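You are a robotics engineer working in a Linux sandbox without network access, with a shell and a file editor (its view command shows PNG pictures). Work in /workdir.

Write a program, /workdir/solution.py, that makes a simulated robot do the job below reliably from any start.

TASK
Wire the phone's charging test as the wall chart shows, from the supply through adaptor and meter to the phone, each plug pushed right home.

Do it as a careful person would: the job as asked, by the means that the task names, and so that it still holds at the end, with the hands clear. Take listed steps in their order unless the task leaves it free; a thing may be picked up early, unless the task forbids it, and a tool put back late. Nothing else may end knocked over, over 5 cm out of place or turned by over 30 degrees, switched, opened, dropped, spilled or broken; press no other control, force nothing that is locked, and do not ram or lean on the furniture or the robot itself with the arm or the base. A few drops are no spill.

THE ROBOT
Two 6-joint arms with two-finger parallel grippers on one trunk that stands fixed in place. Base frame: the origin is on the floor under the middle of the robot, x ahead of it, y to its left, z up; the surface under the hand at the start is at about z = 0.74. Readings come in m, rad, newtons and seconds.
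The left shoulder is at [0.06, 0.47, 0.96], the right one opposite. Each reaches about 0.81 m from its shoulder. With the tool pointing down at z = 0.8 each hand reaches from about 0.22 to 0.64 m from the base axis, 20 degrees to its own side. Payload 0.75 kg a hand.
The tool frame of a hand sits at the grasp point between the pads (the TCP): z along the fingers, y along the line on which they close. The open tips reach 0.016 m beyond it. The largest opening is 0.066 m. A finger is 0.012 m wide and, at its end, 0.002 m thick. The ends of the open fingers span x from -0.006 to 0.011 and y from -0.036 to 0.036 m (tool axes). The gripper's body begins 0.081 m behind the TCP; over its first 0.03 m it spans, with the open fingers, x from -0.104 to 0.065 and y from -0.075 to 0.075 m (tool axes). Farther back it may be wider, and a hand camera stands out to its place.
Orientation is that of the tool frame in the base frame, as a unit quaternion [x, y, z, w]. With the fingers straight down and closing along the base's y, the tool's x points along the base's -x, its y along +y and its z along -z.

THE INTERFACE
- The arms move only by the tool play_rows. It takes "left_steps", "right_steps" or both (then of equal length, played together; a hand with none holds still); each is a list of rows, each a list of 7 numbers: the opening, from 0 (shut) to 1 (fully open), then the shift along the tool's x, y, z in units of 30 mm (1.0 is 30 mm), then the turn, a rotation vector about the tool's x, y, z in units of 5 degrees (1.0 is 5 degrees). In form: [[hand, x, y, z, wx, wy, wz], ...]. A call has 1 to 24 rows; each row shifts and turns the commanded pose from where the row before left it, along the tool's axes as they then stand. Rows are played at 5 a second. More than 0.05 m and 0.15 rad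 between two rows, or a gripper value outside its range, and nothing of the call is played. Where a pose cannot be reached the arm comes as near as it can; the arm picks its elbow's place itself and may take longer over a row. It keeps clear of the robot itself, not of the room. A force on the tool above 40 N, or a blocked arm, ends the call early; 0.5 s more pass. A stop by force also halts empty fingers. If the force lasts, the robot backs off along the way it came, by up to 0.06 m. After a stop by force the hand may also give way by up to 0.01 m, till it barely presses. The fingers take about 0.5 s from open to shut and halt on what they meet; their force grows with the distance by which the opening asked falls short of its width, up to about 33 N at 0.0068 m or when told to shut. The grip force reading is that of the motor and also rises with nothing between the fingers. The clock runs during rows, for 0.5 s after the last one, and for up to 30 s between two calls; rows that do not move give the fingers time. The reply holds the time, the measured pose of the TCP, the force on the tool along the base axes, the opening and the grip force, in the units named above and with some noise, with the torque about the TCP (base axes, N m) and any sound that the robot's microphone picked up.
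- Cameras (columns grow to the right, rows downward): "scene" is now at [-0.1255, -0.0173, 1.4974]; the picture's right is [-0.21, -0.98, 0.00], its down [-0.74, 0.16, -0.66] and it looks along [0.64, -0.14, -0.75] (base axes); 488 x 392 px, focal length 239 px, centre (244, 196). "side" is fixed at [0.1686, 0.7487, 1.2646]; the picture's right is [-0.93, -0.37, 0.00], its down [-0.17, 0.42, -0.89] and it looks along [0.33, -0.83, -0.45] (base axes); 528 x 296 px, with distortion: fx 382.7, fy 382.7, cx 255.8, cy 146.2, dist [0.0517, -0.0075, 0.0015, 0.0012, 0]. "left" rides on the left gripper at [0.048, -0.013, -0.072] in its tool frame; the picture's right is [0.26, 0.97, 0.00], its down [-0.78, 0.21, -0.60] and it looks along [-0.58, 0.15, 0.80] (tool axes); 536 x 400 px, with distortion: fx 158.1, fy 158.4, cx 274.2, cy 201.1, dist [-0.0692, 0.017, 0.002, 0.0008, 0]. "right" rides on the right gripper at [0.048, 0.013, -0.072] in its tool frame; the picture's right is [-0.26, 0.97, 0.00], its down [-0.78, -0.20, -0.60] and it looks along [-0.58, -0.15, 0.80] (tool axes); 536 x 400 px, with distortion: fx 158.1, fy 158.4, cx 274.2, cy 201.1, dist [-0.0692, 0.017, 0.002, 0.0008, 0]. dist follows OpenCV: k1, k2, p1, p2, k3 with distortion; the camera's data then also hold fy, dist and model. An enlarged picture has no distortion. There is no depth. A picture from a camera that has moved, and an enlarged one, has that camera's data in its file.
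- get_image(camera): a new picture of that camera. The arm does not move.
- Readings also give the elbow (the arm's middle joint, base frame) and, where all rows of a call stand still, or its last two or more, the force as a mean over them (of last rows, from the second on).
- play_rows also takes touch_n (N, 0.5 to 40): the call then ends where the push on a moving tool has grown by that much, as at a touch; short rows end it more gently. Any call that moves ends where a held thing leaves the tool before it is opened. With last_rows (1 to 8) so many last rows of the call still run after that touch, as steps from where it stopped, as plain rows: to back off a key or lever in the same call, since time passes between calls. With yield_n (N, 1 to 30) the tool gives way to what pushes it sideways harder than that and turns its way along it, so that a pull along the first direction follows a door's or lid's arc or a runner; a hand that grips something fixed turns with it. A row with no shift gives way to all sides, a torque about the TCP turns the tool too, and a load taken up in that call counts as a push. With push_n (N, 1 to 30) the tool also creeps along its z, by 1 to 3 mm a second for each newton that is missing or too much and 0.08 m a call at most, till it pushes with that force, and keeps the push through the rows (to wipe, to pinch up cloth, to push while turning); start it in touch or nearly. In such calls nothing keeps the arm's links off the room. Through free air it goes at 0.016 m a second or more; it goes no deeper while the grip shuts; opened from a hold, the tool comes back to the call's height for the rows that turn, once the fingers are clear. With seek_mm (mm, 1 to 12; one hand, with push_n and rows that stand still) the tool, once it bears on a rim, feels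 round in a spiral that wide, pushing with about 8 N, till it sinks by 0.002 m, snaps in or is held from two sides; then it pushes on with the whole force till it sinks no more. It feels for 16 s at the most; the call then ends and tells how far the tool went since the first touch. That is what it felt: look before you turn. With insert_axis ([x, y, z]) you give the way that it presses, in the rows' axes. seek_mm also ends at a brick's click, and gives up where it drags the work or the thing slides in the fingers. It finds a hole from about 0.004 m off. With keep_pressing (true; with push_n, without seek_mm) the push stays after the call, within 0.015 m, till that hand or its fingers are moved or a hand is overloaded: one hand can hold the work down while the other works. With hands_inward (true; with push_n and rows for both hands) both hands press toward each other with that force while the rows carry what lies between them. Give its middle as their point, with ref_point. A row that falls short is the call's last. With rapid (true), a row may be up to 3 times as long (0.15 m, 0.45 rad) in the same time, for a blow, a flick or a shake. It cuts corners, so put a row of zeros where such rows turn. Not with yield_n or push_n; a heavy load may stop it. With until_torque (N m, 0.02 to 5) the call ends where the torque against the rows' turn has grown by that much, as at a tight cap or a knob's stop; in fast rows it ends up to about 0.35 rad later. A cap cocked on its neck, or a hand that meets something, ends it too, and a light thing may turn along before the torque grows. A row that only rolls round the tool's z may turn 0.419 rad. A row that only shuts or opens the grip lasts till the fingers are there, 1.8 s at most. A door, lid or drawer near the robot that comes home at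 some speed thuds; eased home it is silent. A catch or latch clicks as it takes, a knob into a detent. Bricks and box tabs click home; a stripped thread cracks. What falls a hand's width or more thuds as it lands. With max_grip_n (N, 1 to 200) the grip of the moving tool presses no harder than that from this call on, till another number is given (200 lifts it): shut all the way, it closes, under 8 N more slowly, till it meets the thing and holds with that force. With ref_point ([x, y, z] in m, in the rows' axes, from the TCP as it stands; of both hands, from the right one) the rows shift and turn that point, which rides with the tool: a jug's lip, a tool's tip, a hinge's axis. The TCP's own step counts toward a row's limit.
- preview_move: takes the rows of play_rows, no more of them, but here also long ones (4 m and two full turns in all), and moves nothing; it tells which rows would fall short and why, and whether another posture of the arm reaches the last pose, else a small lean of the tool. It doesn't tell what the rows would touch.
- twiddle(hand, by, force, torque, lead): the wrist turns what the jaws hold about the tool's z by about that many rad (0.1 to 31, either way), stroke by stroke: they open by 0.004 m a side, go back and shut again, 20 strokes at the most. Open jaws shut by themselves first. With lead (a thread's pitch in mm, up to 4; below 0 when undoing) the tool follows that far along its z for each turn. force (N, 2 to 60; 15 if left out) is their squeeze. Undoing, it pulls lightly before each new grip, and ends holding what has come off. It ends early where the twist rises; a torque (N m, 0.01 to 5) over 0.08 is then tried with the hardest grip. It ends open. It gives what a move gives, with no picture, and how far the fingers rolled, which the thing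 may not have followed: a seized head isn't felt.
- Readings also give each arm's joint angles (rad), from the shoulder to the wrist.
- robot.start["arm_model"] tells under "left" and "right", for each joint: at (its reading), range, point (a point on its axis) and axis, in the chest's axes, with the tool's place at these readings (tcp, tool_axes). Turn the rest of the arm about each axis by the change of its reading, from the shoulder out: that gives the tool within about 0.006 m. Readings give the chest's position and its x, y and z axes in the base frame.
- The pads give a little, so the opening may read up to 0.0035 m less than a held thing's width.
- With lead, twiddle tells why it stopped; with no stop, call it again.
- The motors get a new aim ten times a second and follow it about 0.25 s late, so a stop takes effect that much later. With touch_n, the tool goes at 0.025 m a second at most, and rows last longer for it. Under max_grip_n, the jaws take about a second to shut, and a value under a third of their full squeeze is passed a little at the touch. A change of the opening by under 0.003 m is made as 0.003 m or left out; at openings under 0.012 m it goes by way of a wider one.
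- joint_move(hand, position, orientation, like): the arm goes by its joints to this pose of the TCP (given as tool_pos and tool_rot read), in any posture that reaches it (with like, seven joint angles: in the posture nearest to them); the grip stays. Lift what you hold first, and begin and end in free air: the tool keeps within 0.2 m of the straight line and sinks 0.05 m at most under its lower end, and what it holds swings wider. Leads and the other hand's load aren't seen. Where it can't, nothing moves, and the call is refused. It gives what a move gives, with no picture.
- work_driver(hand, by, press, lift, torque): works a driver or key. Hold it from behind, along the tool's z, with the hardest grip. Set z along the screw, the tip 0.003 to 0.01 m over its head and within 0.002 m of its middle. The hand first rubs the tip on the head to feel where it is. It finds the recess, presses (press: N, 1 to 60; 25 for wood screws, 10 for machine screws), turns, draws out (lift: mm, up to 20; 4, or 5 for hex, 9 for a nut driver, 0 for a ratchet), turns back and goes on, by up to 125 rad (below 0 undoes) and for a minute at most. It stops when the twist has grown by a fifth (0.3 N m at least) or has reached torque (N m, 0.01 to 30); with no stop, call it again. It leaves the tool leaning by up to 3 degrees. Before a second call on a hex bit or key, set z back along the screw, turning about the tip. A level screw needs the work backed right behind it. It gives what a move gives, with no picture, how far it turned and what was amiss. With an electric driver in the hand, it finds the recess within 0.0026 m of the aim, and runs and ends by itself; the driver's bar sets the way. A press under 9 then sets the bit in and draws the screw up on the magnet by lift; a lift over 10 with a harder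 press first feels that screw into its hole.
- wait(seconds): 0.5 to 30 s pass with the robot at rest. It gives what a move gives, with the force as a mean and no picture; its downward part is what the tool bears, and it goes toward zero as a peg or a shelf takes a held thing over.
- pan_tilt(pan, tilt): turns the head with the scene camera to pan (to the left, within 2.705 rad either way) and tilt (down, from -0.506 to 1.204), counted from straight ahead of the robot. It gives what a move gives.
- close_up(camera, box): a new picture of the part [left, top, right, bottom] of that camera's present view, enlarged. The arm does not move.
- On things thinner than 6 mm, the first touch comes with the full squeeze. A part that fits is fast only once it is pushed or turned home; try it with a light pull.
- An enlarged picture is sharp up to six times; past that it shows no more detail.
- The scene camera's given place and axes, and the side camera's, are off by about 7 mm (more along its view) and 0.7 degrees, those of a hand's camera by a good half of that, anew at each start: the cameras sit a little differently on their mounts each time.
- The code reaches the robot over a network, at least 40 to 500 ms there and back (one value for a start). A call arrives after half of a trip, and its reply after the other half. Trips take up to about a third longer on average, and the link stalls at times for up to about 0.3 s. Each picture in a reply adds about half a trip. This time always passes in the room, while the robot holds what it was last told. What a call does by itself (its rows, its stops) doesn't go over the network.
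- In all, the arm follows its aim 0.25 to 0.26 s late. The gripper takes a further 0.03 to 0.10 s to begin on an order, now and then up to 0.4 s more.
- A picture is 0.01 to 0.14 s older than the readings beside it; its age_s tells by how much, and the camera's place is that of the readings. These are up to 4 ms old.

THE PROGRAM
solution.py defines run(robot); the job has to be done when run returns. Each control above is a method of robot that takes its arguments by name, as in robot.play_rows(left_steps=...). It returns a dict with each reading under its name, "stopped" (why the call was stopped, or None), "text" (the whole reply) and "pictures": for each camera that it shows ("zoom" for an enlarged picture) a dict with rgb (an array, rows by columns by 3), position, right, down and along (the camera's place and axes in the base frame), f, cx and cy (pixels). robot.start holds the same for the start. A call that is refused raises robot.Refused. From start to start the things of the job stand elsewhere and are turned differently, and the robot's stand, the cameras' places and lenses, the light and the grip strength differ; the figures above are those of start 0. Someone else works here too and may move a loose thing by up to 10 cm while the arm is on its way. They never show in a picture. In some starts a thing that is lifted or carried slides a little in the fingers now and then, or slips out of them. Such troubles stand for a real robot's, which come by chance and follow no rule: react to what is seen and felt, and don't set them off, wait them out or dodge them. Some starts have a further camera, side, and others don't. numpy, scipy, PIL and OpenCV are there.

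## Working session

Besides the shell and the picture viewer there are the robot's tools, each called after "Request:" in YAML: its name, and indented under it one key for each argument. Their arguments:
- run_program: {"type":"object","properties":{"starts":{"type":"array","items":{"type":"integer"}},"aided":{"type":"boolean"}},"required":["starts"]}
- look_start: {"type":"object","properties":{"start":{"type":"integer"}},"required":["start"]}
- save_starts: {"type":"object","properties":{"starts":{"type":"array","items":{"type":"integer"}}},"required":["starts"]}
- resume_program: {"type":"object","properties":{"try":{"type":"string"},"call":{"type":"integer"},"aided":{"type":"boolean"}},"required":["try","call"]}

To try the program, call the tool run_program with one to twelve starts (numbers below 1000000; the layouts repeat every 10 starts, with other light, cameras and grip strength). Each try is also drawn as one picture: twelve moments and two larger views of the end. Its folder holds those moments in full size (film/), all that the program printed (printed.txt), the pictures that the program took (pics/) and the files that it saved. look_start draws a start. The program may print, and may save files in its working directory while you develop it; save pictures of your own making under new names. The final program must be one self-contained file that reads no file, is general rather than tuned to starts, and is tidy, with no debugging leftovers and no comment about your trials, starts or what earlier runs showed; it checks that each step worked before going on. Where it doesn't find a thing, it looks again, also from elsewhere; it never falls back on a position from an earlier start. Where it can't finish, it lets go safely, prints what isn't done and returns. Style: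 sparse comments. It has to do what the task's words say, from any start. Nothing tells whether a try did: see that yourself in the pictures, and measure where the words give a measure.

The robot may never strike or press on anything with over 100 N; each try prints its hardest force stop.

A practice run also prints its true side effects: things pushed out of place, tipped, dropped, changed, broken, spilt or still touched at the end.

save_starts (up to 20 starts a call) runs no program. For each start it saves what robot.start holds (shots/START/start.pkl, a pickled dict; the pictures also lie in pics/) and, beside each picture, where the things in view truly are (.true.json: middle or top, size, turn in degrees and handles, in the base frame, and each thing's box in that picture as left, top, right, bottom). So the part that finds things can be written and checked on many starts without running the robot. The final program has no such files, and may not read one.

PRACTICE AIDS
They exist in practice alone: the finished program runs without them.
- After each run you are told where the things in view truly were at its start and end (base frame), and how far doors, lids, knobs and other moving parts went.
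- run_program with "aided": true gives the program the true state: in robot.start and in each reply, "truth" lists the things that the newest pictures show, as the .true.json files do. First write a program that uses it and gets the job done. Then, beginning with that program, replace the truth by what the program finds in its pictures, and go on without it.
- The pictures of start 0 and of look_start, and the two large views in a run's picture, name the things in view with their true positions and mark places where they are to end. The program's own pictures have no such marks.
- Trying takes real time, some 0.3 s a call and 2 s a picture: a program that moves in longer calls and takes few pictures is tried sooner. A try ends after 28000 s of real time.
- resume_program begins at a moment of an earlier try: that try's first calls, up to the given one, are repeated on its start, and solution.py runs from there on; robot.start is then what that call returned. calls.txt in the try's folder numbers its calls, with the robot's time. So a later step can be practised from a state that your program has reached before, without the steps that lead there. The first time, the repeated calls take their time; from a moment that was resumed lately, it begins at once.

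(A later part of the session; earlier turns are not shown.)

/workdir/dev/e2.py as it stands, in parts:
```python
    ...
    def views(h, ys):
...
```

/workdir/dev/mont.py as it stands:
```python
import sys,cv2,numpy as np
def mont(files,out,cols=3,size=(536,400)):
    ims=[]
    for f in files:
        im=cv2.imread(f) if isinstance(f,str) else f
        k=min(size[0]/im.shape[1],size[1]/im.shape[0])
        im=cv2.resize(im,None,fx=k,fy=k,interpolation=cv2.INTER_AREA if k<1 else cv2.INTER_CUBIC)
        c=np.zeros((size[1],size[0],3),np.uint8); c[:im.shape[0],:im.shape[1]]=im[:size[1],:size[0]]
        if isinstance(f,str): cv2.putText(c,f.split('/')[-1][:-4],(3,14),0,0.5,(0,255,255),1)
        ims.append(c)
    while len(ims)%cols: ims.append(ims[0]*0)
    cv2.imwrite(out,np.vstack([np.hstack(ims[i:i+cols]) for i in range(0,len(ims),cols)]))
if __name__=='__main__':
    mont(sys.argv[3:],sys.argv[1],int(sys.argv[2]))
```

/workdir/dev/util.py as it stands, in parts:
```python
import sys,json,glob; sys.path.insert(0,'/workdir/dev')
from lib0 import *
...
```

View /workdir/pics/a.png

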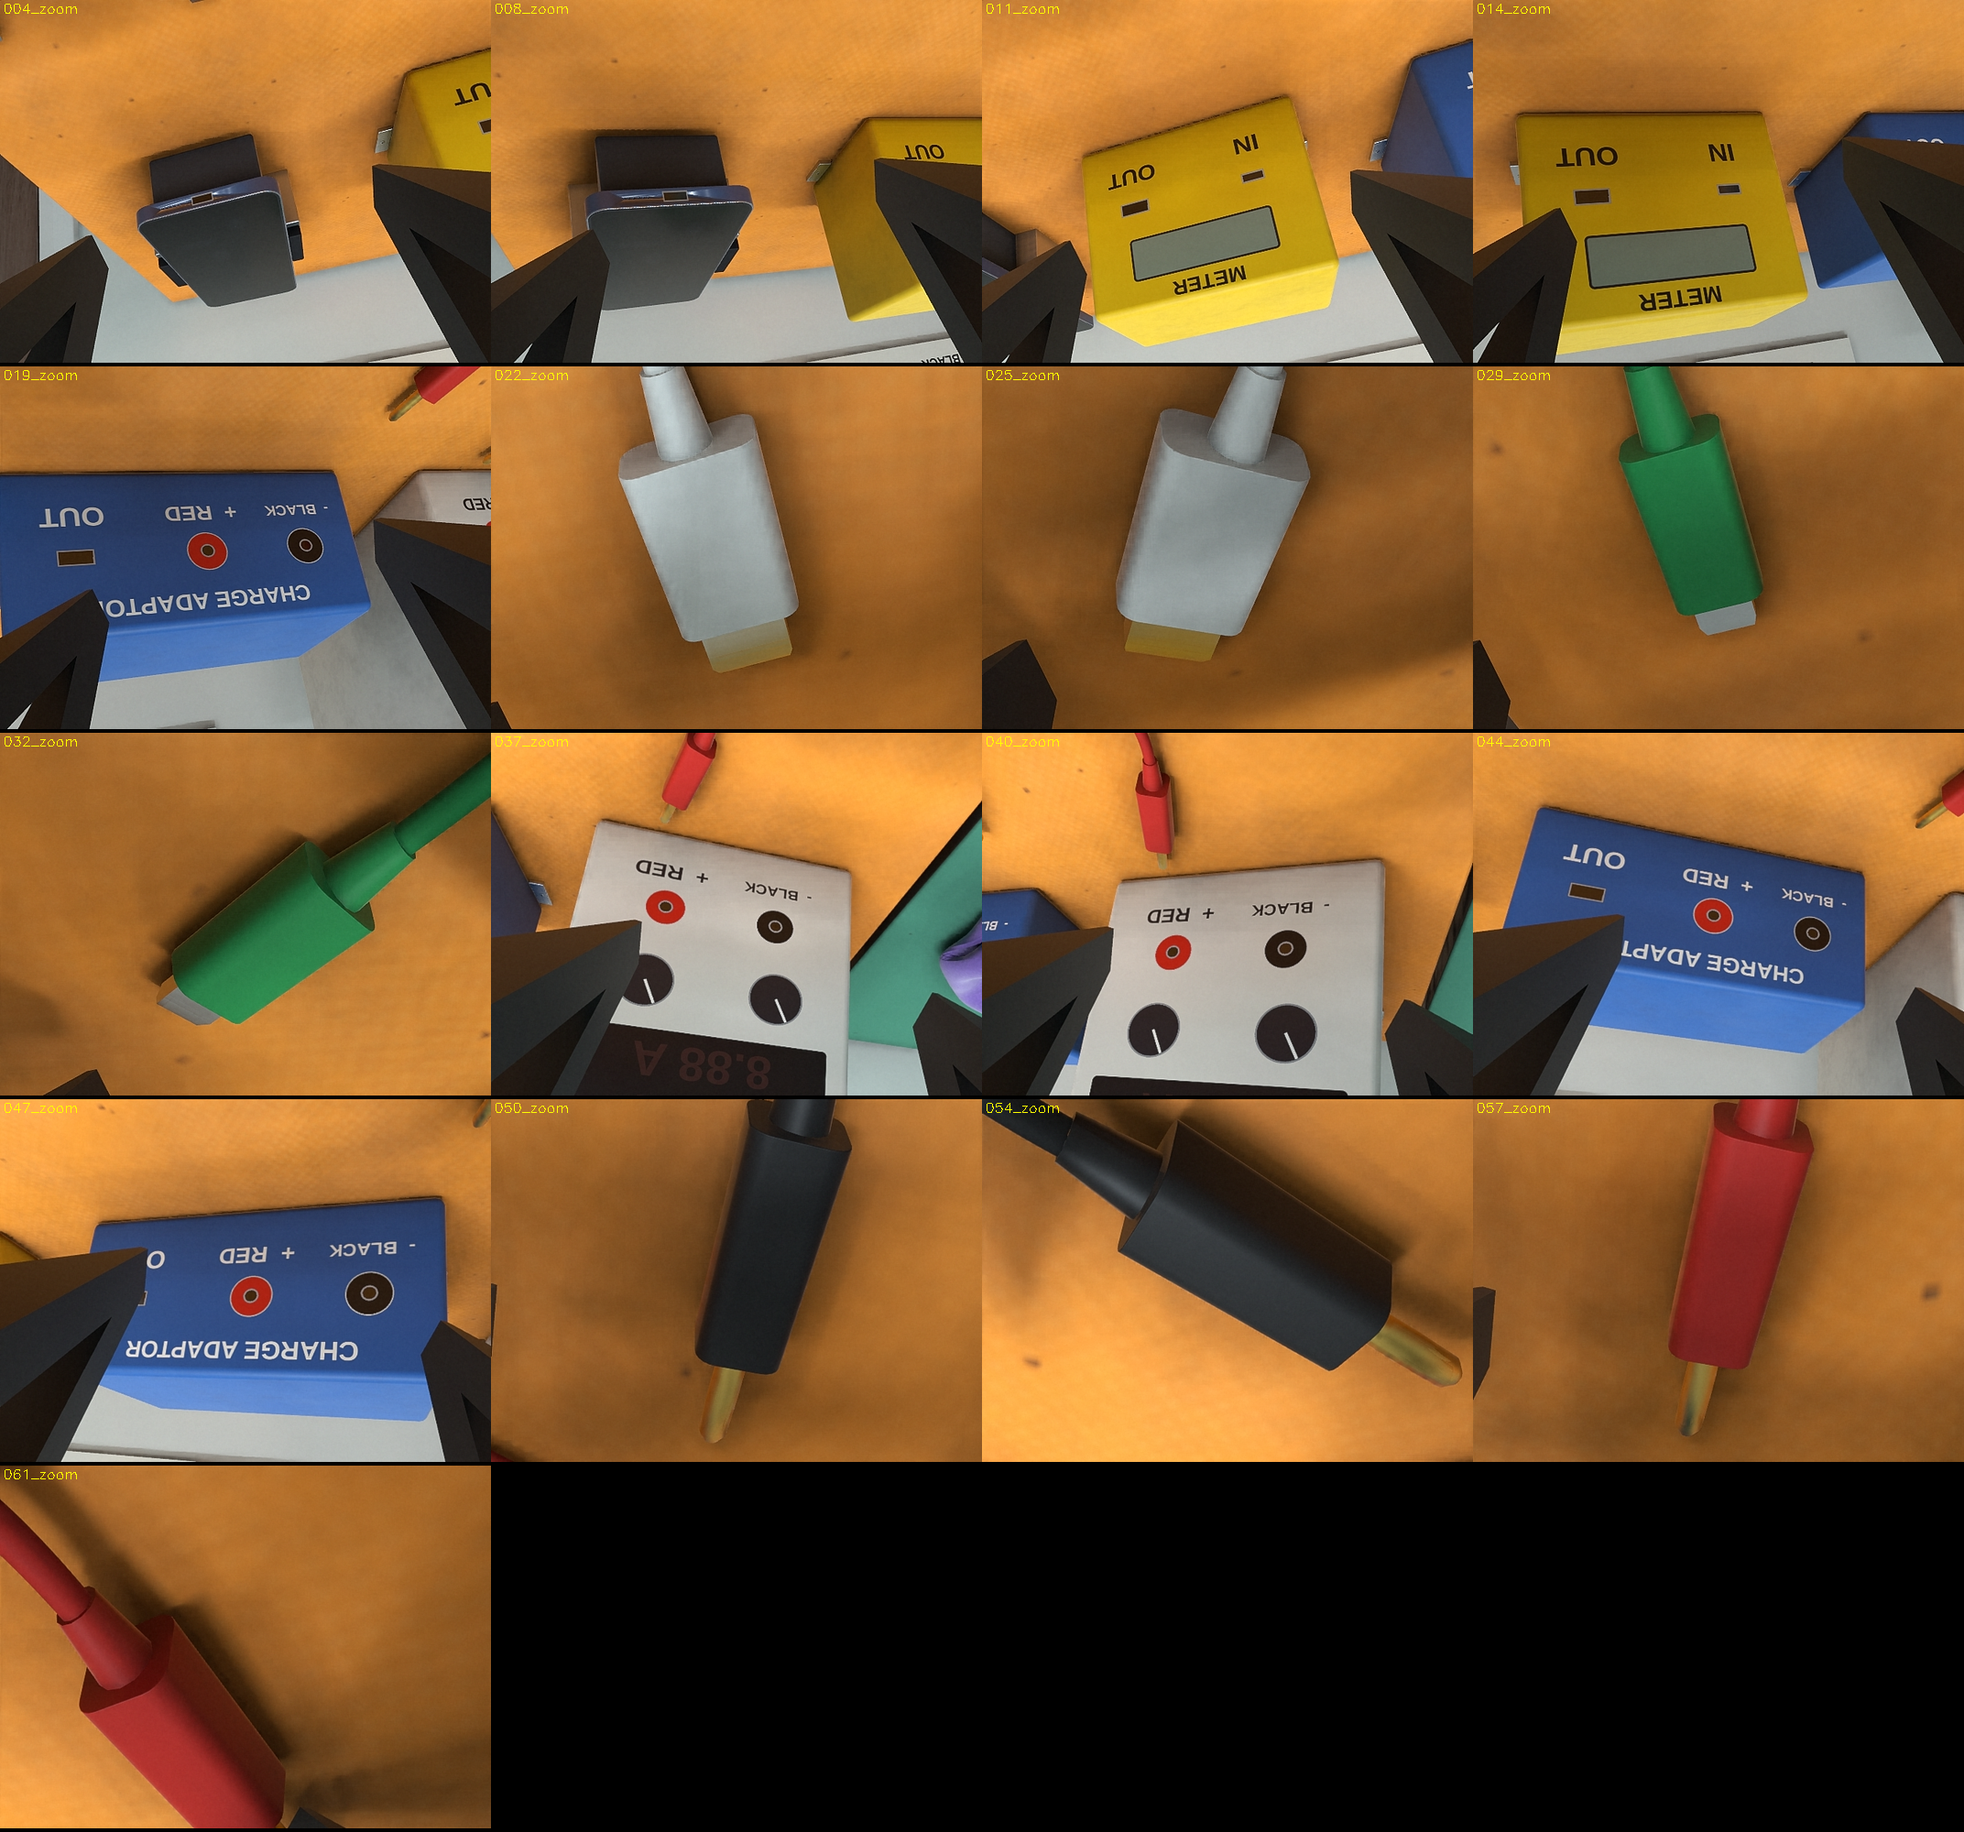

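```bash
cd /workdir; cat > dev/p1_geom.py <<'EOF'
"""Wires the charging test: supply -> adaptor -> meter -> phone."""
import numpy as np
import cv2
from scipy.spatial.transform import Rotation

MM = 0.001
DEG = np.pi / 180
X, Y, Z = np.eye(3)


# ---------------------------------------------------------------- poses

def rot(vector):
    return Rotation.from_rotvec(vector).as_matrix()


def rotvec(matrix):
    return Rotation.from_matrix(matrix[:3, :3]).as_rotvec()


def pose(place=(0, 0, 0), axes=np.eye(3)):
    T = np.eye(4)
    T[:3, :3], T[:3, 3] = axes, place
    return T


def inv(T):
    return pose(-T[:3, :3].T @ T[:3, 3], T[:3, :3].T)


def carry(T, points):
    return np.asarray(points) @ T[:3, :3].T + T[:3, 3]


def nudge(step):
    return pose(step[:3], rot(step[3:]))


def step_of(T):
    return np.r_[T[:3, 3], rotvec(T)]


def unit(v):
    return v / np.maximum(np.linalg.norm(v, axis=-1, keepdims=True), 1e-12)


def spread(mm, deg, frame=np.eye(4)):
    """Square root of the covariance of a pose that may shift along and turn about the axes of frame."""
    R, p = frame[:3, :3], frame[:3, 3]
    adjoint = np.block([[R, np.cross(p, R.T).T], [np.zeros((3, 3)), R]])
    return adjoint * np.r_[np.ones(3) * mm * MM, np.ones(3) * deg * DEG]


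# ---------------------------------------------------------------- pictures

def tone(rgb):
    return np.log(np.asarray(rgb, np.float32) + 12)


class View:
    def __init__(self, picture):
        self.rgb = np.ascontiguousarray(picture["rgb"])
        self.size = np.array(self.rgb.shape[1::-1])
        self.f = np.array([picture["f"], picture.get("fy", picture["f"])])
        self.centre = np.array([picture["cx"], picture["cy"]]) - 0.5
        self.dist = np.array(picture.get("dist", np.zeros(5)), float)
        axes = np.array([picture[k] for k in ("right", "down", "along")]).T
        self.pose = pose(picture["position"], Rotation.from_matrix(axes).as_matrix())
        self.tone = tone(cv2.GaussianBlur(self.rgb.astype(np.float32), (0, 0), 0.7))
        self.hidden = np.zeros(self.rgb.shape[:2], np.uint8)

    def pixels(self, points):
        """Points in the camera's frame -> pixels."""
        points = np.asarray(points)
        xy = np.clip(points[..., :2] / np.maximum(points[..., 2:], 1e-3), -8, 8)
        if self.dist.any():
            k1, k2, p1, p2, k3 = self.dist
            x, y = xy[..., 0], xy[..., 1]
            r2 = x * x + y * y
            k = 1 + r2 * (k1 + r2 * (k2 + r2 * k3))
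            xy = np.stack([x * k + 2 * p1 * x * y + p2 * (r2 + 2 * x * x),
                           y * k + p1 * (r2 + 2 * y * y) + 2 * p2 * x * y], -1)
        return xy * self.f + self.centre

    def sees(self, uv, margin=3):
        inside = np.all((uv >= margin) & (uv <= self.size - 1 - margin), axis=-1)
        at = np.clip(np.round(uv).astype(int), 0, self.size - 1)
        return inside & (self.hidden[at[..., 1], at[..., 0]] == 0)

    def hide(self, points, margin):
        """Marks what lies behind a convex body, given by its corners in the camera's frame."""
        hull = cv2.convexHull(np.round(self.pixels(points)).astype(np.int32))
        cv2.fillConvexPoly(self.hidden, hull, 1)
        cv2.polylines(self.hidden, [hull], True, 1, max(1, int(2 * margin * self.f[0])))


def sample(image, uv):
    flat = np.asarray(uv, np.float32).reshape(-1, 2)
    rows = -(-len(flat) // 1024)
    grid = np.resize(flat, (rows, 1024, 2))
    out = cv2.remap(image, grid, None, cv2.INTER_LINEAR, borderMode=cv2.BORDER_REPLICATE)
    return out.reshape(rows * 1024, -1)[:len(flat)].reshape(np.shape(uv)[:-1] + image.shape[2:])
EOF
cat > dev/p2_fit.py <<'EOF'


# ---------------------------------------------------------------- fitting outlines to pictures

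class Edges:
    """Points on outlines. Going across one (along `across`) the tone changes by `first`,
    and `width` farther on by `second`; with neither given, any change will do."""

    FIELDS = ("at", "along", "across", "width", "first", "second", "tag")

    def __init__(self, *values):
        self.__dict__.update(zip(self.FIELDS, values))

    def __add__(self, other):
        return Edges(*(np.concatenate([getattr(self, k), getattr(other, k)]) for k in self.FIELDS))

    def __getitem__(self, keep):
        return Edges(*(getattr(self, k)[keep] for k in self.FIELDS))

    def __len__(self):
        return len(self.at)

    def moved(self, T):
        R = T[:3, :3].T
        return Edges(carry(T, self.at), self.along @ R, self.across @ R, self.width, self.first, self.second, self.tag)


def edges(at, along, across, colours=None, width=0.0, tag=""):
    n = len(at)
    steps = np.zeros((2, 3))
    if colours:
        steps[:len(colours) - 1] = np.diff(tone(colours), axis=0)
    return Edges(at, *(np.broadcast_to(v, (n, 3)) for v in (along, across)), np.full(n, width),
                 np.tile(steps[0], (n, 1)), np.tile(steps[1], (n, 1)), np.full(n, tag, "U12"))


def line(a, b, across, colours=None, width=0.0, tag="", gap=2 * MM):
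    a, b = np.array(a, float), np.array(b, float)
    n = max(3, int(np.linalg.norm(b - a) / gap))
    return edges(a + np.outer((np.arange(n) + 0.5) / n, b - a), unit(b - a), across, colours, width, tag)


def circle(centre, radius, colours, width=0.0, tag="", n=28):
    angle = (np.arange(n) + 0.5) * 2 * np.pi / n
    out = np.outer(np.cos(angle), Y) + np.outer(np.sin(angle), Z)
    return edges(centre + radius * out, np.cross(X, out), out, colours, width, tag)


def frame_of(centre, wide, high, colours, width=0.0, tag="", corner=0.6 * MM, gap=2 * MM):
    sides = []
    for out, reach, run, half in ((Y, wide, Z, high), (-Y, wide, Z, high), (Z, high, Y, wide), (-Z, high, Y, wide)):
        middle, end = centre + out * reach / 2, run * (half / 2 - corner)
        sides.append(line(middle - end, middle + end, out, colours, width, tag, gap))
    return sum(sides[1:], sides[0])


def lay(view, shape):
    """Pixel, picture normal and half band width of each edge point (camera frame)."""
    uv = view.pixels(shape.at)
    run = unit(view.pixels(shape.at + 1e-4 * shape.along) - uv)
    normal = np.stack([run[:, 1], -run[:, 0]], 1)
    scale = np.sum((view.pixels(shape.at + 1e-4 * shape.across) - uv) * normal, 1) / 1e-4
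    return uv, normal * np.where(scale < 0, -1, 1)[:, None], np.abs(scale) * shape.width / 2


def likeness(shape, first, second):
    """Filter response and its quality (0 to 1) for the tone changes found at the two borders of each edge."""
    a, b = shape.first[:, None], shape.second[:, None]
    banded = b.any(-1)
    expected = np.sqrt(np.sum(a * a + b * b, -1))
    found = np.sqrt(np.sum(first * first, -1) + banded * np.sum(second * second, -1))
    response = np.where(expected > 0, np.sum(a * first + b * second, -1) / np.maximum(expected, 1e-6), found)
    cosine = np.clip(response / np.maximum(found, 1e-6), 0, 1)
    return response, np.tanh(np.maximum(response, 0) / (0.08 + 0.18 * expected)) * cosine ** 4


def measure(view, shape, reach):
    """Finds each edge point along its normal, within about `reach` pixels."""
    uv, normal, half = lay(view, shape)
    span = int(np.ceil(2.5 * reach)) + 2
    offsets = np.arange(-span, span + 1.0)
    run = np.stack([-normal[:, 1], normal[:, 0]], 1)

    def change(shift):
        at = uv[:, None] + (offsets + shift[:, None])[..., None] * normal[:, None]
        return sum(k * sample(view.tone, at + d * normal[:, None] + s * run[:, None])
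                   for d, k in ((-2, -1), (-1, -1), (1, 1), (2, 1)) for s in (-1.3, 0, 1.3)) / 6

    response, quality = likeness(shape, change(-half), change(half))
    before, here, after = response[:, :-2], response[:, 1:-1], response[:, 2:]
    where = offsets[1:-1] + 0.5 * (before - after) / np.minimum(before - 2 * here + after, -1e-6)
    peak = (here > before) & (here >= after)
    merit = peak * quality[:, 1:-1] * np.sqrt(np.maximum(here, 0)) * np.exp(-0.5 * np.minimum((where / reach) ** 2, 50))
    best = np.arange(len(uv)), merit.argmax(1)
    found = uv + np.clip(where[best], -span, span)[:, None] * normal
    return found, normal, quality[:, 1:-1][best] * peak[best] * view.sees(found)


class Fit:
    """Pose of a shape in the camera's frame, with the support that it has in the pictures."""

    def __init__(self, views, shape, start, doubt, reaches=(8, 5, 3, 2, 1.5), seed=None):
        shape_at = shape if callable(shape) else lambda T: shape
        state = np.zeros(doubt.shape[1]) if seed is None else np.array(seed, float)
        for reach in reaches:
            T = start @ nudge(doubt @ state)
            whole, found = shape_at(T), []
            for view in views:
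                part = whole[view.sees(view.pixels(carry(T, whole.at)))]
                if len(part):
                    found.append((view, part, *measure(view, part.moved(T), reach)))
            if not found:
                break

            def misses(s):
                T = start @ nudge(doubt @ s)
                return np.concatenate([np.sum((view.pixels(carry(T, part.at)) - uv) * normal, 1)
                                       for view, part, uv, normal, _ in found])

            quality = np.concatenate([f[4] for f in found])
            for _ in range(4):
                miss = misses(state)
                slope = np.stack([misses(state + d) - miss for d in 0.01 * np.eye(len(state))], 1) / 0.01
                weight = quality / (1 + (miss / (0.6 * reach)) ** 2) ** 2 / max(1.0, 0.5 * reach) ** 2
                self.information = slope.T @ (weight[:, None] * slope) + np.eye(len(state))
                state = state - np.linalg.solve(self.information, slope.T @ (weight * miss) + state)
        self.state, self.pose, self.found = state, start @ nudge(doubt @ state), found
        self.tags = np.concatenate([f[1].tag for f in found]) if found else np.zeros(0, "U12")
        self.agreement = quality * np.exp(-0.5 * (misses(state) / 1.2) ** 2) if found else np.zeros(0)
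        self.score = self.agreement.sum() - 0.5 * state @ state
        self.covariance = doubt @ (np.linalg.inv(self.information) if found else np.eye(len(state))) @ doubt.T

    def support(self, tag=None):
        """Mean agreement of the points in view, and how many these are."""
        agreement = self.agreement if tag is None else self.agreement[self.tags == tag]
        return agreement.sum() / max(len(agreement), 1), len(agreement)


def search(views, shape, start, doubt, tries=3, reaches=(6, 4, 3, 2, 1.5)):
    """Fit from the picture shifts at which the shape matches best."""
    view = views[0]
    whole = shape(start) if callable(shape) else shape
    part = whole[np.all(np.abs(view.pixels(carry(start, whole.at)) - view.size / 2) < 0.6 * view.size, axis=1)]
    if len(part) < 6:
        return Fit(views, shape, start, doubt, reaches)
    part = part[np.linspace(0, len(part) - 1, min(len(part), 160)).astype(int)]
    uv, normal, half = lay(view, part.moved(start))
    middle = part.at.mean(0)
    slope = np.stack([view.pixels(carry(start @ nudge(0.01 * d), middle)) for d in doubt.T], 1)
    slope = (slope - view.pixels(carry(start, middle))[:, None]) / 0.01
    scatter = slope @ slope.T + np.eye(2)
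    limit = np.minimum(2.6 * np.sqrt(np.diag(scatter)), 150)
    pitch = max(2.0, limit.max() / 25)
    grid = np.stack(np.meshgrid(*(np.arange(-(k // pitch), k // pitch + 1) * pitch for k in limit)), -1)
    shifts = grid.reshape(-1, 2)
    soft = cv2.GaussianBlur(view.tone, (0, 0), 0.6 * pitch)
    at = uv[:, None] + shifts

    def change(shift):
        return (sample(soft, at + ((shift + pitch)[:, None] * normal)[:, None])
                - sample(soft, at + ((shift - pitch)[:, None] * normal)[:, None]))

    score = np.sum(likeness(part, change(-half), change(half))[1] * view.sees(at), 0)
    score = score * np.exp(-0.02 * np.sum(shifts @ np.linalg.inv(scatter) * shifts, 1))
    score = score.reshape(grid.shape[:2]).astype(np.float32)
    peaks = np.flatnonzero(score >= cv2.dilate(score, np.ones((5, 5), np.uint8)))
    peaks = peaks[np.argsort(-score.ravel()[peaks])[:tries]]
    fits = [Fit(views, shape, start, doubt, reaches, slope.T @ np.linalg.solve(scatter, shifts[k])) for k in peaks]
    return max(fits, key=lambda fit: fit.score)
EOF
cat > dev/dbg.py <<'EOF'
import sys,json,glob,pickle,os,time
sys.path.insert(0,'/workdir/dev')
import numpy as np, cv2
np.set_printoptions(precision=4, suppress=True, linewidth=170)
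from mont import mont
def parts(*names):
    g={}
    src=''.join(open(f).read() for n in names for f in sorted(glob.glob(f'/workdir/dev/p{n}_*.py')))
    open('/tmp/sol.py','w').write(src)
    exec(compile(src,'/tmp/sol.py','exec'),g); g.pop('__builtins__'); 
    return g
def load(f):
    p=json.load(open(f.replace('.png','.json')))
    p['rgb']=cv2.imread(f)[...,::-1].copy(); return p
def draw(view,fit=None,k=2,pts=None,gain=1.0,label=None,hid=False):
    im=np.clip(255*(view.rgb[...,::-1]/255.0)**(1/gain),0,255).astype(np.uint8)
    if hid: im=np.where(view.hidden[...,None]>0,(im*0.7+np.array([50,0,50])).astype(np.uint8),im)
    im=cv2.resize(im,None,fx=k,fy=k,interpolation=cv2.INTER_CUBIC)
    def dot(u,c): cv2.circle(im,(int(((u[0]+.5)*k-.5)*8),int(((u[1]+.5)*k-.5)*8)),8,c,-1,cv2.LINE_AA,3)
    for ft in ([] if fit is None else fit if isinstance(fit,list) else [fit]):
        i=0
        for v,part,uv,n,q in ft.found:
            if v is view:
                P=v.pixels(part.at@ft.pose[:3,:3].T+ft.pose[:3,3])
                for u,a in zip(P,ft.agreement[i:i+len(P)]): dot(u,(255,255,0) if a>0.35 else (255,0,255))
            i+=len(part)
    if pts is not None:
        for u in pts:
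            if np.all(np.abs(u)<5000): dot(u,(0,255,0))
    if label: cv2.putText(im,label,(3,16*k),0,0.5*k,(255,255,255),k)
    return im
EOF
python3 - <<'EOF'
import sys; sys.path.insert(0,'dev')
from dbg import *
globals().update(parts(1,2))
# rectified faces using 4 clicked points each, to read colours and rough sizes
def col(f,pts):
    im=cv2.imread(f)[...,::-1]
    return [tuple(int(v) for v in im[y-1:y+2,x-1:x+2].reshape(-1,3).mean(0)) for x,y in pts]
ims=[]
for f,(x,y) in [('014',(130,215)),('014',(280,205)),('019',(83,208)),('019',(226,200)),('019',(333,196)),('040',(208,238)),('040',(331,236)),('008',(200,214))]:
    im=cv2.imread(f'runs/009_start14/pics/{f}_zoom.png')
    c=im[y-30:y+30,x-35:x+35]
    ims.append(cv2.resize(c,None,fx=6,fy=6,interpolation=cv2.INTER_NEAREST))
    print(f,[tuple(int(t) for t in v[::-1]) for v in im[y,x-28:x+1:2]])
mont(ims,'pics/a.png',4,(420,360))
EOF
```

```text
014 [(154, 116, 9), (154, 115, 9), (152, 114, 6), (153, 116, 18), (126, 104, 65), (49, 32, 17), (54, 33, 11), (54, 32, 11), (54, 33, 13), (54, 34, 12), (51, 31, 10), (54, 33, 11), (51, 31, 9), (54, 33, 13), (52, 30, 9)]
014 [(162, 122, 7), (163, 122, 9), (165, 124, 9), (164, 123, 10), (164, 123, 10), (162, 121, 8), (162, 121, 11), (144, 112, 50), (59, 42, 29), (54, 36, 22), (57, 41, 31), (54, 41, 33), (51, 40, 32), (45, 36, 29), (46, 37, 32)]
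019 [(42, 62, 107), (41, 62, 106), (44, 63, 107), (39, 50, 81), (124, 114, 111), (55, 34, 16), (56, 35, 13), (57, 35, 14), (57, 36, 13), (55, 33, 11), (56, 36, 13), (56, 34, 12), (56, 33, 11), (57, 36, 13), (54, 33, 10)]
019 [(44, 61, 100), (42, 60, 99), (43, 59, 95), (149, 131, 142), (115, 21, 11), (141, 30, 16), (139, 26, 12), (140, 27, 11), (140, 28, 13), (142, 28, 15), (116, 39, 30), (135, 115, 107), (54, 33, 14), (58, 36, 13), (56, 32, 9)]
019 [(45, 66, 110), (44, 66, 110), (46, 66, 112), (47, 68, 113), (88, 98, 123), (31, 23, 19), (36, 24, 15), (35, 22, 13), (36, 21, 13), (36, 23, 14), (32, 19, 11), (108, 96, 92), (56, 37, 31), (52, 25, 13), (45, 18, 5)]
040 [(198, 187, 177), (199, 187, 177), (199, 188, 178), (197, 187, 176), (210, 191, 182), (153, 64, 56), (175, 35, 20), (183, 36, 19), (183, 36, 20), (180, 37, 21), (158, 56, 45), (156, 125, 119), (53, 33, 14), (63, 39, 13), (64, 39, 13)]
040 [(187, 175, 164), (185, 174, 162), (201, 191, 181), (43, 32, 26), (38, 24, 15), (41, 27, 16), (39, 24, 14), (40, 26, 15), (41, 25, 16), (31, 18, 10), (159, 147, 139), (59, 39, 24), (64, 38, 15), (64, 39, 15), (67, 42, 16)]
008 [(93, 101, 119), (122, 129, 145), (148, 156, 172), (104, 112, 129), (78, 85, 104), (67, 72, 91), (62, 66, 83), (52, 51, 60), (139, 126, 119), (51, 33, 16), (54, 35, 17), (48, 34, 17), (50, 36, 23), (48, 37, 25), (47, 38, 26)]
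```

View /workdir/pics/a.png

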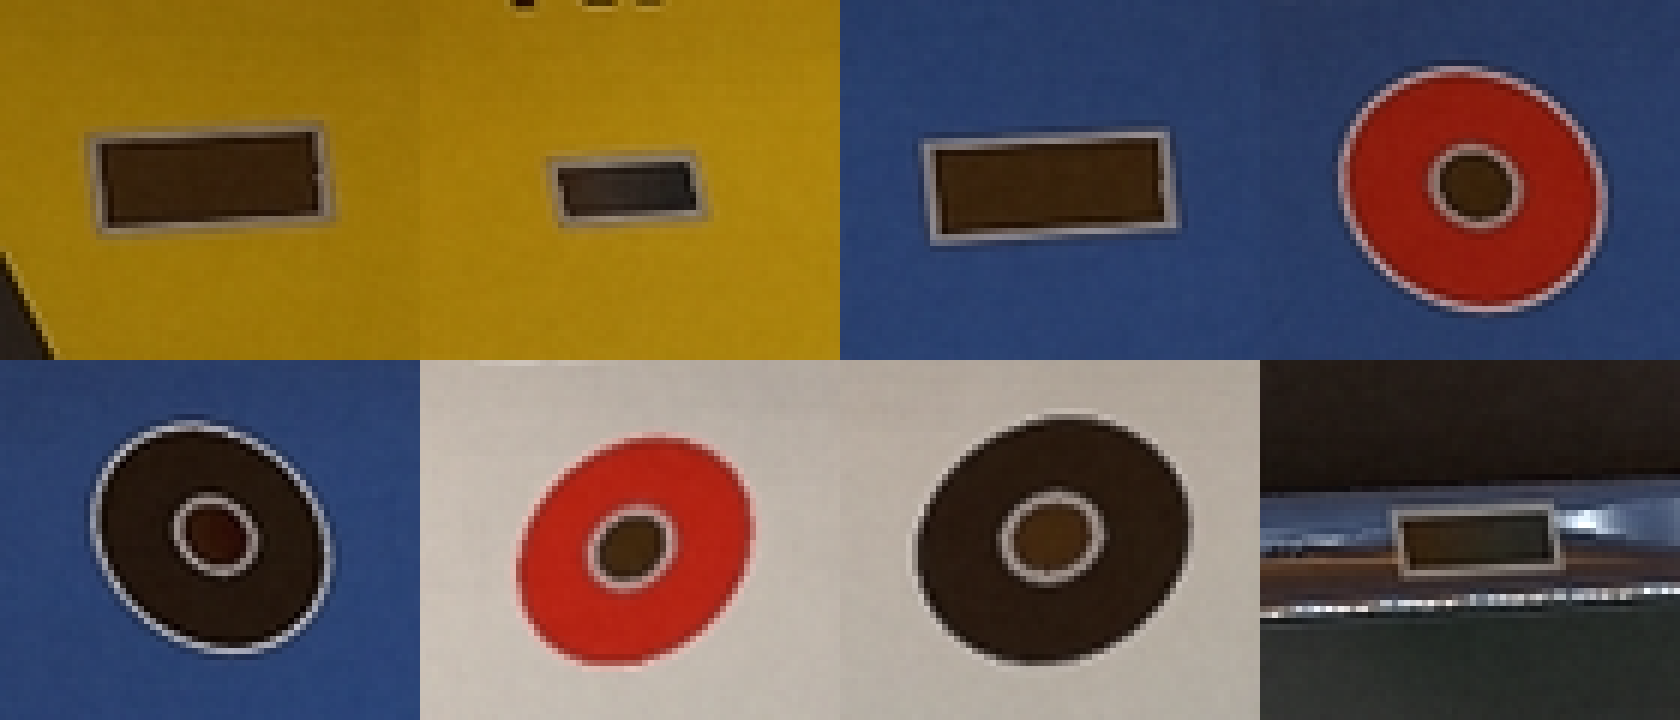

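```bash
cd /workdir; cat > dev/p3_model.py <<'EOF'


# ---------------------------------------------------------------- what the things look like

MAT, RIM, HOLE = (215, 135, 50), (155, 145, 140), (52, 33, 14)
BLUE, YELLOW, WHITE = (42, 64, 112), (158, 120, 9), (192, 182, 172)
RED, BLACK, GREY = (165, 32, 18), (36, 25, 18), (100, 100, 85)


def silhouette(low, high, radius, eye, colours, tag="case", gap=4 * MM, ways=(0, 1, 2)):
    """Outline of a box with rounded edges as seen from eye."""
    low, high = np.array(low, float), np.array(high, float)
    lines = []
    for k in ways:
        i, j = (k + 1) % 3, (k + 2) % 3
        for si, sj in ((1, 1), (1, -1), (-1, 1), (-1, -1)):
            core = np.array([high[n] - radius if s > 0 else low[n] + radius for n, s in ((i, si), (j, sj))])
            to_eye = eye[[i, j]] - core
            turn = np.arccos(min(radius / np.linalg.norm(to_eye), 1))
            for angle in np.arctan2(to_eye[1], to_eye[0]) + np.array([turn, -turn]):
                out = np.zeros(3)
                out[[i, j]] = np.cos(angle), np.sin(angle)
                if out[i] * si >= 0 and out[j] * sj >= 0:
                    a, b = np.zeros((2, 3))
                    a[[i, j]] = b[[i, j]] = core + radius * out[[i, j]]
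                    inset = radius if len(ways) > 1 else 0
                    a[k], b[k] = low[k] + inset, high[k] - inset
                    lines.append(line(a, b, out, colours, tag=tag, gap=gap))
    return sum(lines[1:], lines[0])


def slot(centre, wide, high, face, tag):
    return frame_of(centre, wide, high, (HOLE, RIM, face), 0.6 * MM, tag, gap=0.8 * MM)


def jack(centre, radius, ring, face, tag, inner=2.6 * MM):
    return (circle(centre, inner, (HOLE, RIM, ring), 0.6 * MM, tag, 16)
            + circle(centre, radius, (ring, RIM, face) if face is BLUE else (ring, face), 0.6 * MM * (face is BLUE), tag))
EOF
cat > dev/ba.py <<'EOF'
from dbg import *
globals().update(parts(1,2,3))
from scipy.optimize import least_squares
P0=dict(
 adaptor=dict(W=156,H=74,D=80,r=3,z0=1,sz=41,yb=51.6,yr=5.3,yo=-49,R=9,ri=2.6,ow=13.5,oh=6),
 meter=dict(W=116,H=95,D=60,r=3,z0=1,sz=41,yi=30,yo=-32,iw=10,ih=4,ow=13.5,oh=6,dw=64,dh=20,dz=66,dy=0),
 supply=dict(W=123,H=155,D=190,r=3,z0=1,sz=41,yb=25,yr=-25,R=8.5,ri=2.6,ky=27,kz=74,kr=11.5,dw=104,dh=40,dz=118,dy=0),
 phone=dict(W=72,H=8,D=147,r=2,sz=41,x0=0.3,y0=0,pz=41,iw=10,ih=4,cw=50,cx=15,cr=2,z0=0.5,sx=2,szt=45))
def model(name,p,eye):
    m={k:v*MM for k,v in p.items()}; g=lambda y,z:np.array([0,y,z])
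    if name!='phone':
        col=dict(adaptor=BLUE,meter=YELLOW,supply=WHITE)[name]
        e=silhouette((0,-m['W']/2,m['z0']),(m['D'],m['W']/2,m['H']),m['r'],eye,(col,MAT))
    if name=='adaptor':
        return e+jack(g(m['yb'],m['sz']),m['R'],BLACK,BLUE,'-',m['ri'])+jack(g(m['yr'],m['sz']),m['R'],RED,BLUE,'+',m['ri'])+slot(g(m['yo'],m['sz']),m['ow'],m['oh'],BLUE,'out')
    if name=='meter':
        return e+slot(g(m['yi'],m['sz']),m['iw'],m['ih'],YELLOW,'in')+slot(g(m['yo'],m['sz']),m['ow'],m['oh'],YELLOW,'out')+frame_of(g(m['dy'],m['dz']),m['dw'],m['dh'],(GREY,BLACK,YELLOW),1*MM,'disp',2*MM)
    if name=='supply':
        return e+jack(g(m['yb'],m['sz']),m['R'],BLACK,WHITE,'-',m['ri'])+jack(g(m['yr'],m['sz']),m['R'],RED,WHITE,'+',m['ri'])+circle(g(m['ky'],m['kz']),m['kr'],(BLACK,WHITE),tag='knob')+circle(g(-m['ky'],m['kz']),m['kr'],(BLACK,WHITE),tag='knob')+frame_of(g(m['dy'],m['dz']),m['dw'],m['dh'],(BLACK,WHITE),0,'disp',2*MM,4*MM)
def row(fx,By): return dict(adaptor=pose([fx,By,.74]),meter=pose([fx,By-.193,.74]),supply=pose([fx,By+.19,.74]),phone=pose([fx,By-.356,.74]))
R0,R14=row(.4745,.031),row(.512,.086)
S=dict(meter=[('005_start0',14,R0),('005_start0',17,R0),('009_start14',11,R14),('009_start14',14,R14)],
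 adaptor=[('005_start0',21,R0),('005_start0',24,R0),('009_start14',19,R14),('009_start14',44,R14),('009_start14',47,R14)],
 supply=[('009_start14',37,R14),('009_start14',40,R14),('004_start0',8,R0)])
if __name__=='__main__':
  ims=[]
  for name in S:
    p=P0[name]
    for d,i,R in S[name]:
        v=View(load(f'runs/{d}/pics/{i:03d}_zoom.png'))
        T=inv(v.pose)@R[name]
        sh=lambda T:model(name,p,inv(T)[:3,3])
        t=time.time(); f=search([v],sh,T,spread(6,2.5,inv(T)),5,(16,10,6,4,3)); print(name,i,f.support(),time.time()-t)
        ims.append(draw(v,f,1))
  mont(ims,'pics/a.png',4,(480,358))
EOF
python3 dev/ba.py
```

```text
Traceback (most recent call last):
  File "/workdir/dev/ba.py", line 33, in <module>
    t=time.time(); f=search([v],sh,T,spread(6,2.5,inv(T)),5,(16,10,6,4,3)); print(name,i,f.support(),time.time()-t)
                     ~~~~~~^^^^^^^^^^^^^^^^^^^^^^^^^^^^^^^^^^^^^^^^^^^^^^^
  File "/tmp/sol.py", line 245, in search
    part = whole[np.all(np.abs(view.pixels(carry(start, whole.at)) - view.size / 2) < 0.6 * view.size, axis=1)]
                               ~~~~~~~~~~~^^^^^^^^^^^^^^^^^^^^^^^^
  File "/tmp/sol.py", line 76, in pixels
    if self.dist.any():
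       ~~~~~~~~~~~~~^^
KeyError: '__builtins__'
```

View /workdir/pics/a.png

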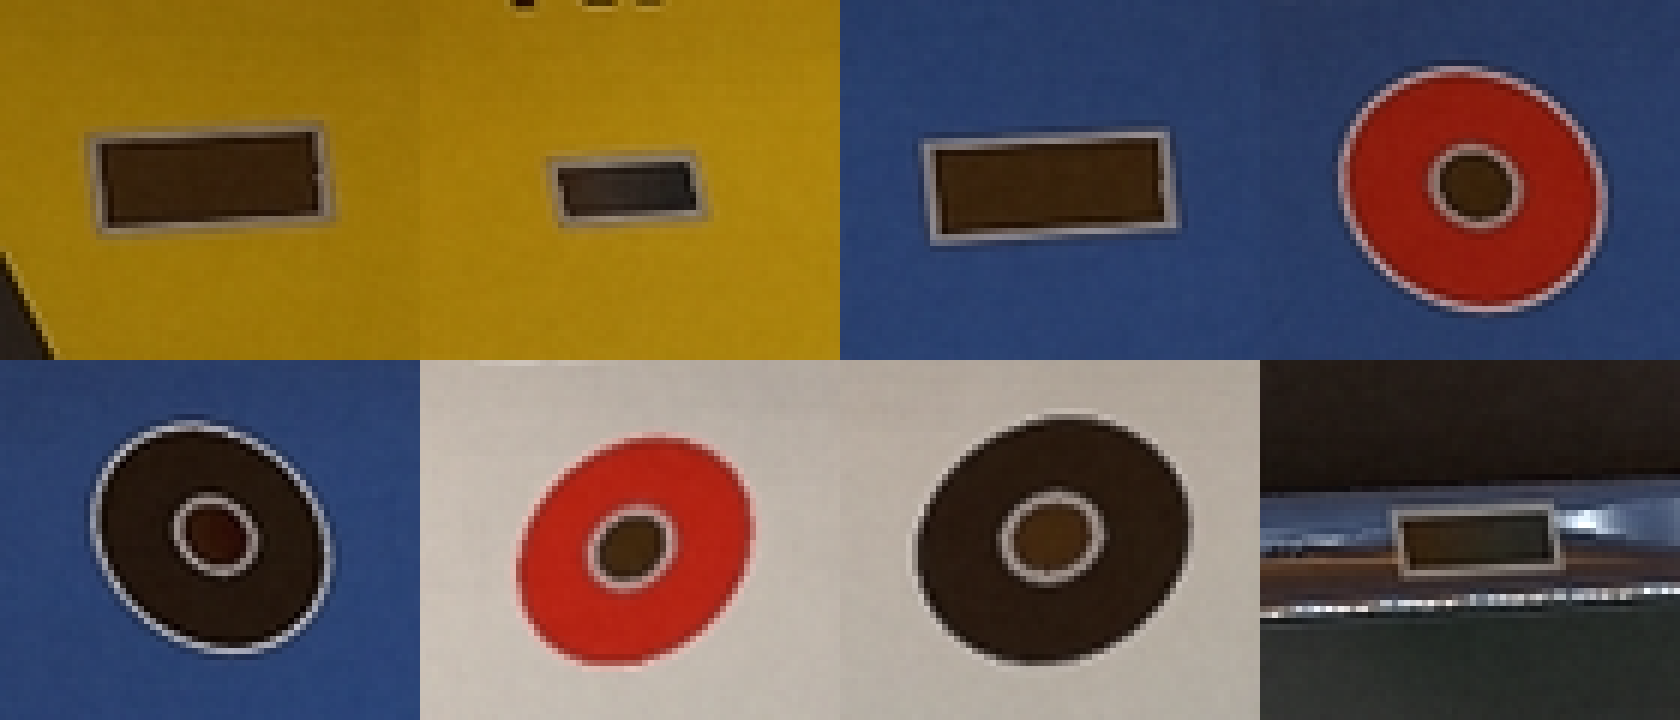

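```bash
cd /workdir; sed -i "s/; g.pop('__builtins__'); //; s/^    return g$/    return {k:v for k,v in g.items() if not k.startswith('__')}/" dev/dbg.py; rm pics/a.png; python3 dev/ba.py
```

```text
meter 14 (np.float64(0.32305899940695476), 218) 0.7578785419464111
meter 17 (np.float64(0.37564469967605846), 246) 0.8177967071533203
meter 11 (np.float64(0.3417588589340682), 268) 0.8494594097137451
meter 14 (np.float64(0.30552466106396864), 263) 0.7741250991821289
adaptor 21 (np.float64(0.49803790678326865), 224) 0.6502466201782227
adaptor 24 (np.float64(0.37823601109991833), 239) 0.5343642234802246
adaptor 19 (np.float64(0.44380596759485136), 252) 0.5369679927825928
adaptor 44 (np.float64(0.39141666823930865), 270) 0.6860671043395996
adaptor 47 (np.float64(0.4143092062169937), 270) 0.6025700569152832
supply 37 (np.float64(0.47029288587830137), 267) 0.7049720287322998
supply 40 (np.float64(0.4692176677741142), 247) 0.6782667636871338
supply 8 (np.float64(0.4112970797156382), 332) 0.7693939208984375
```

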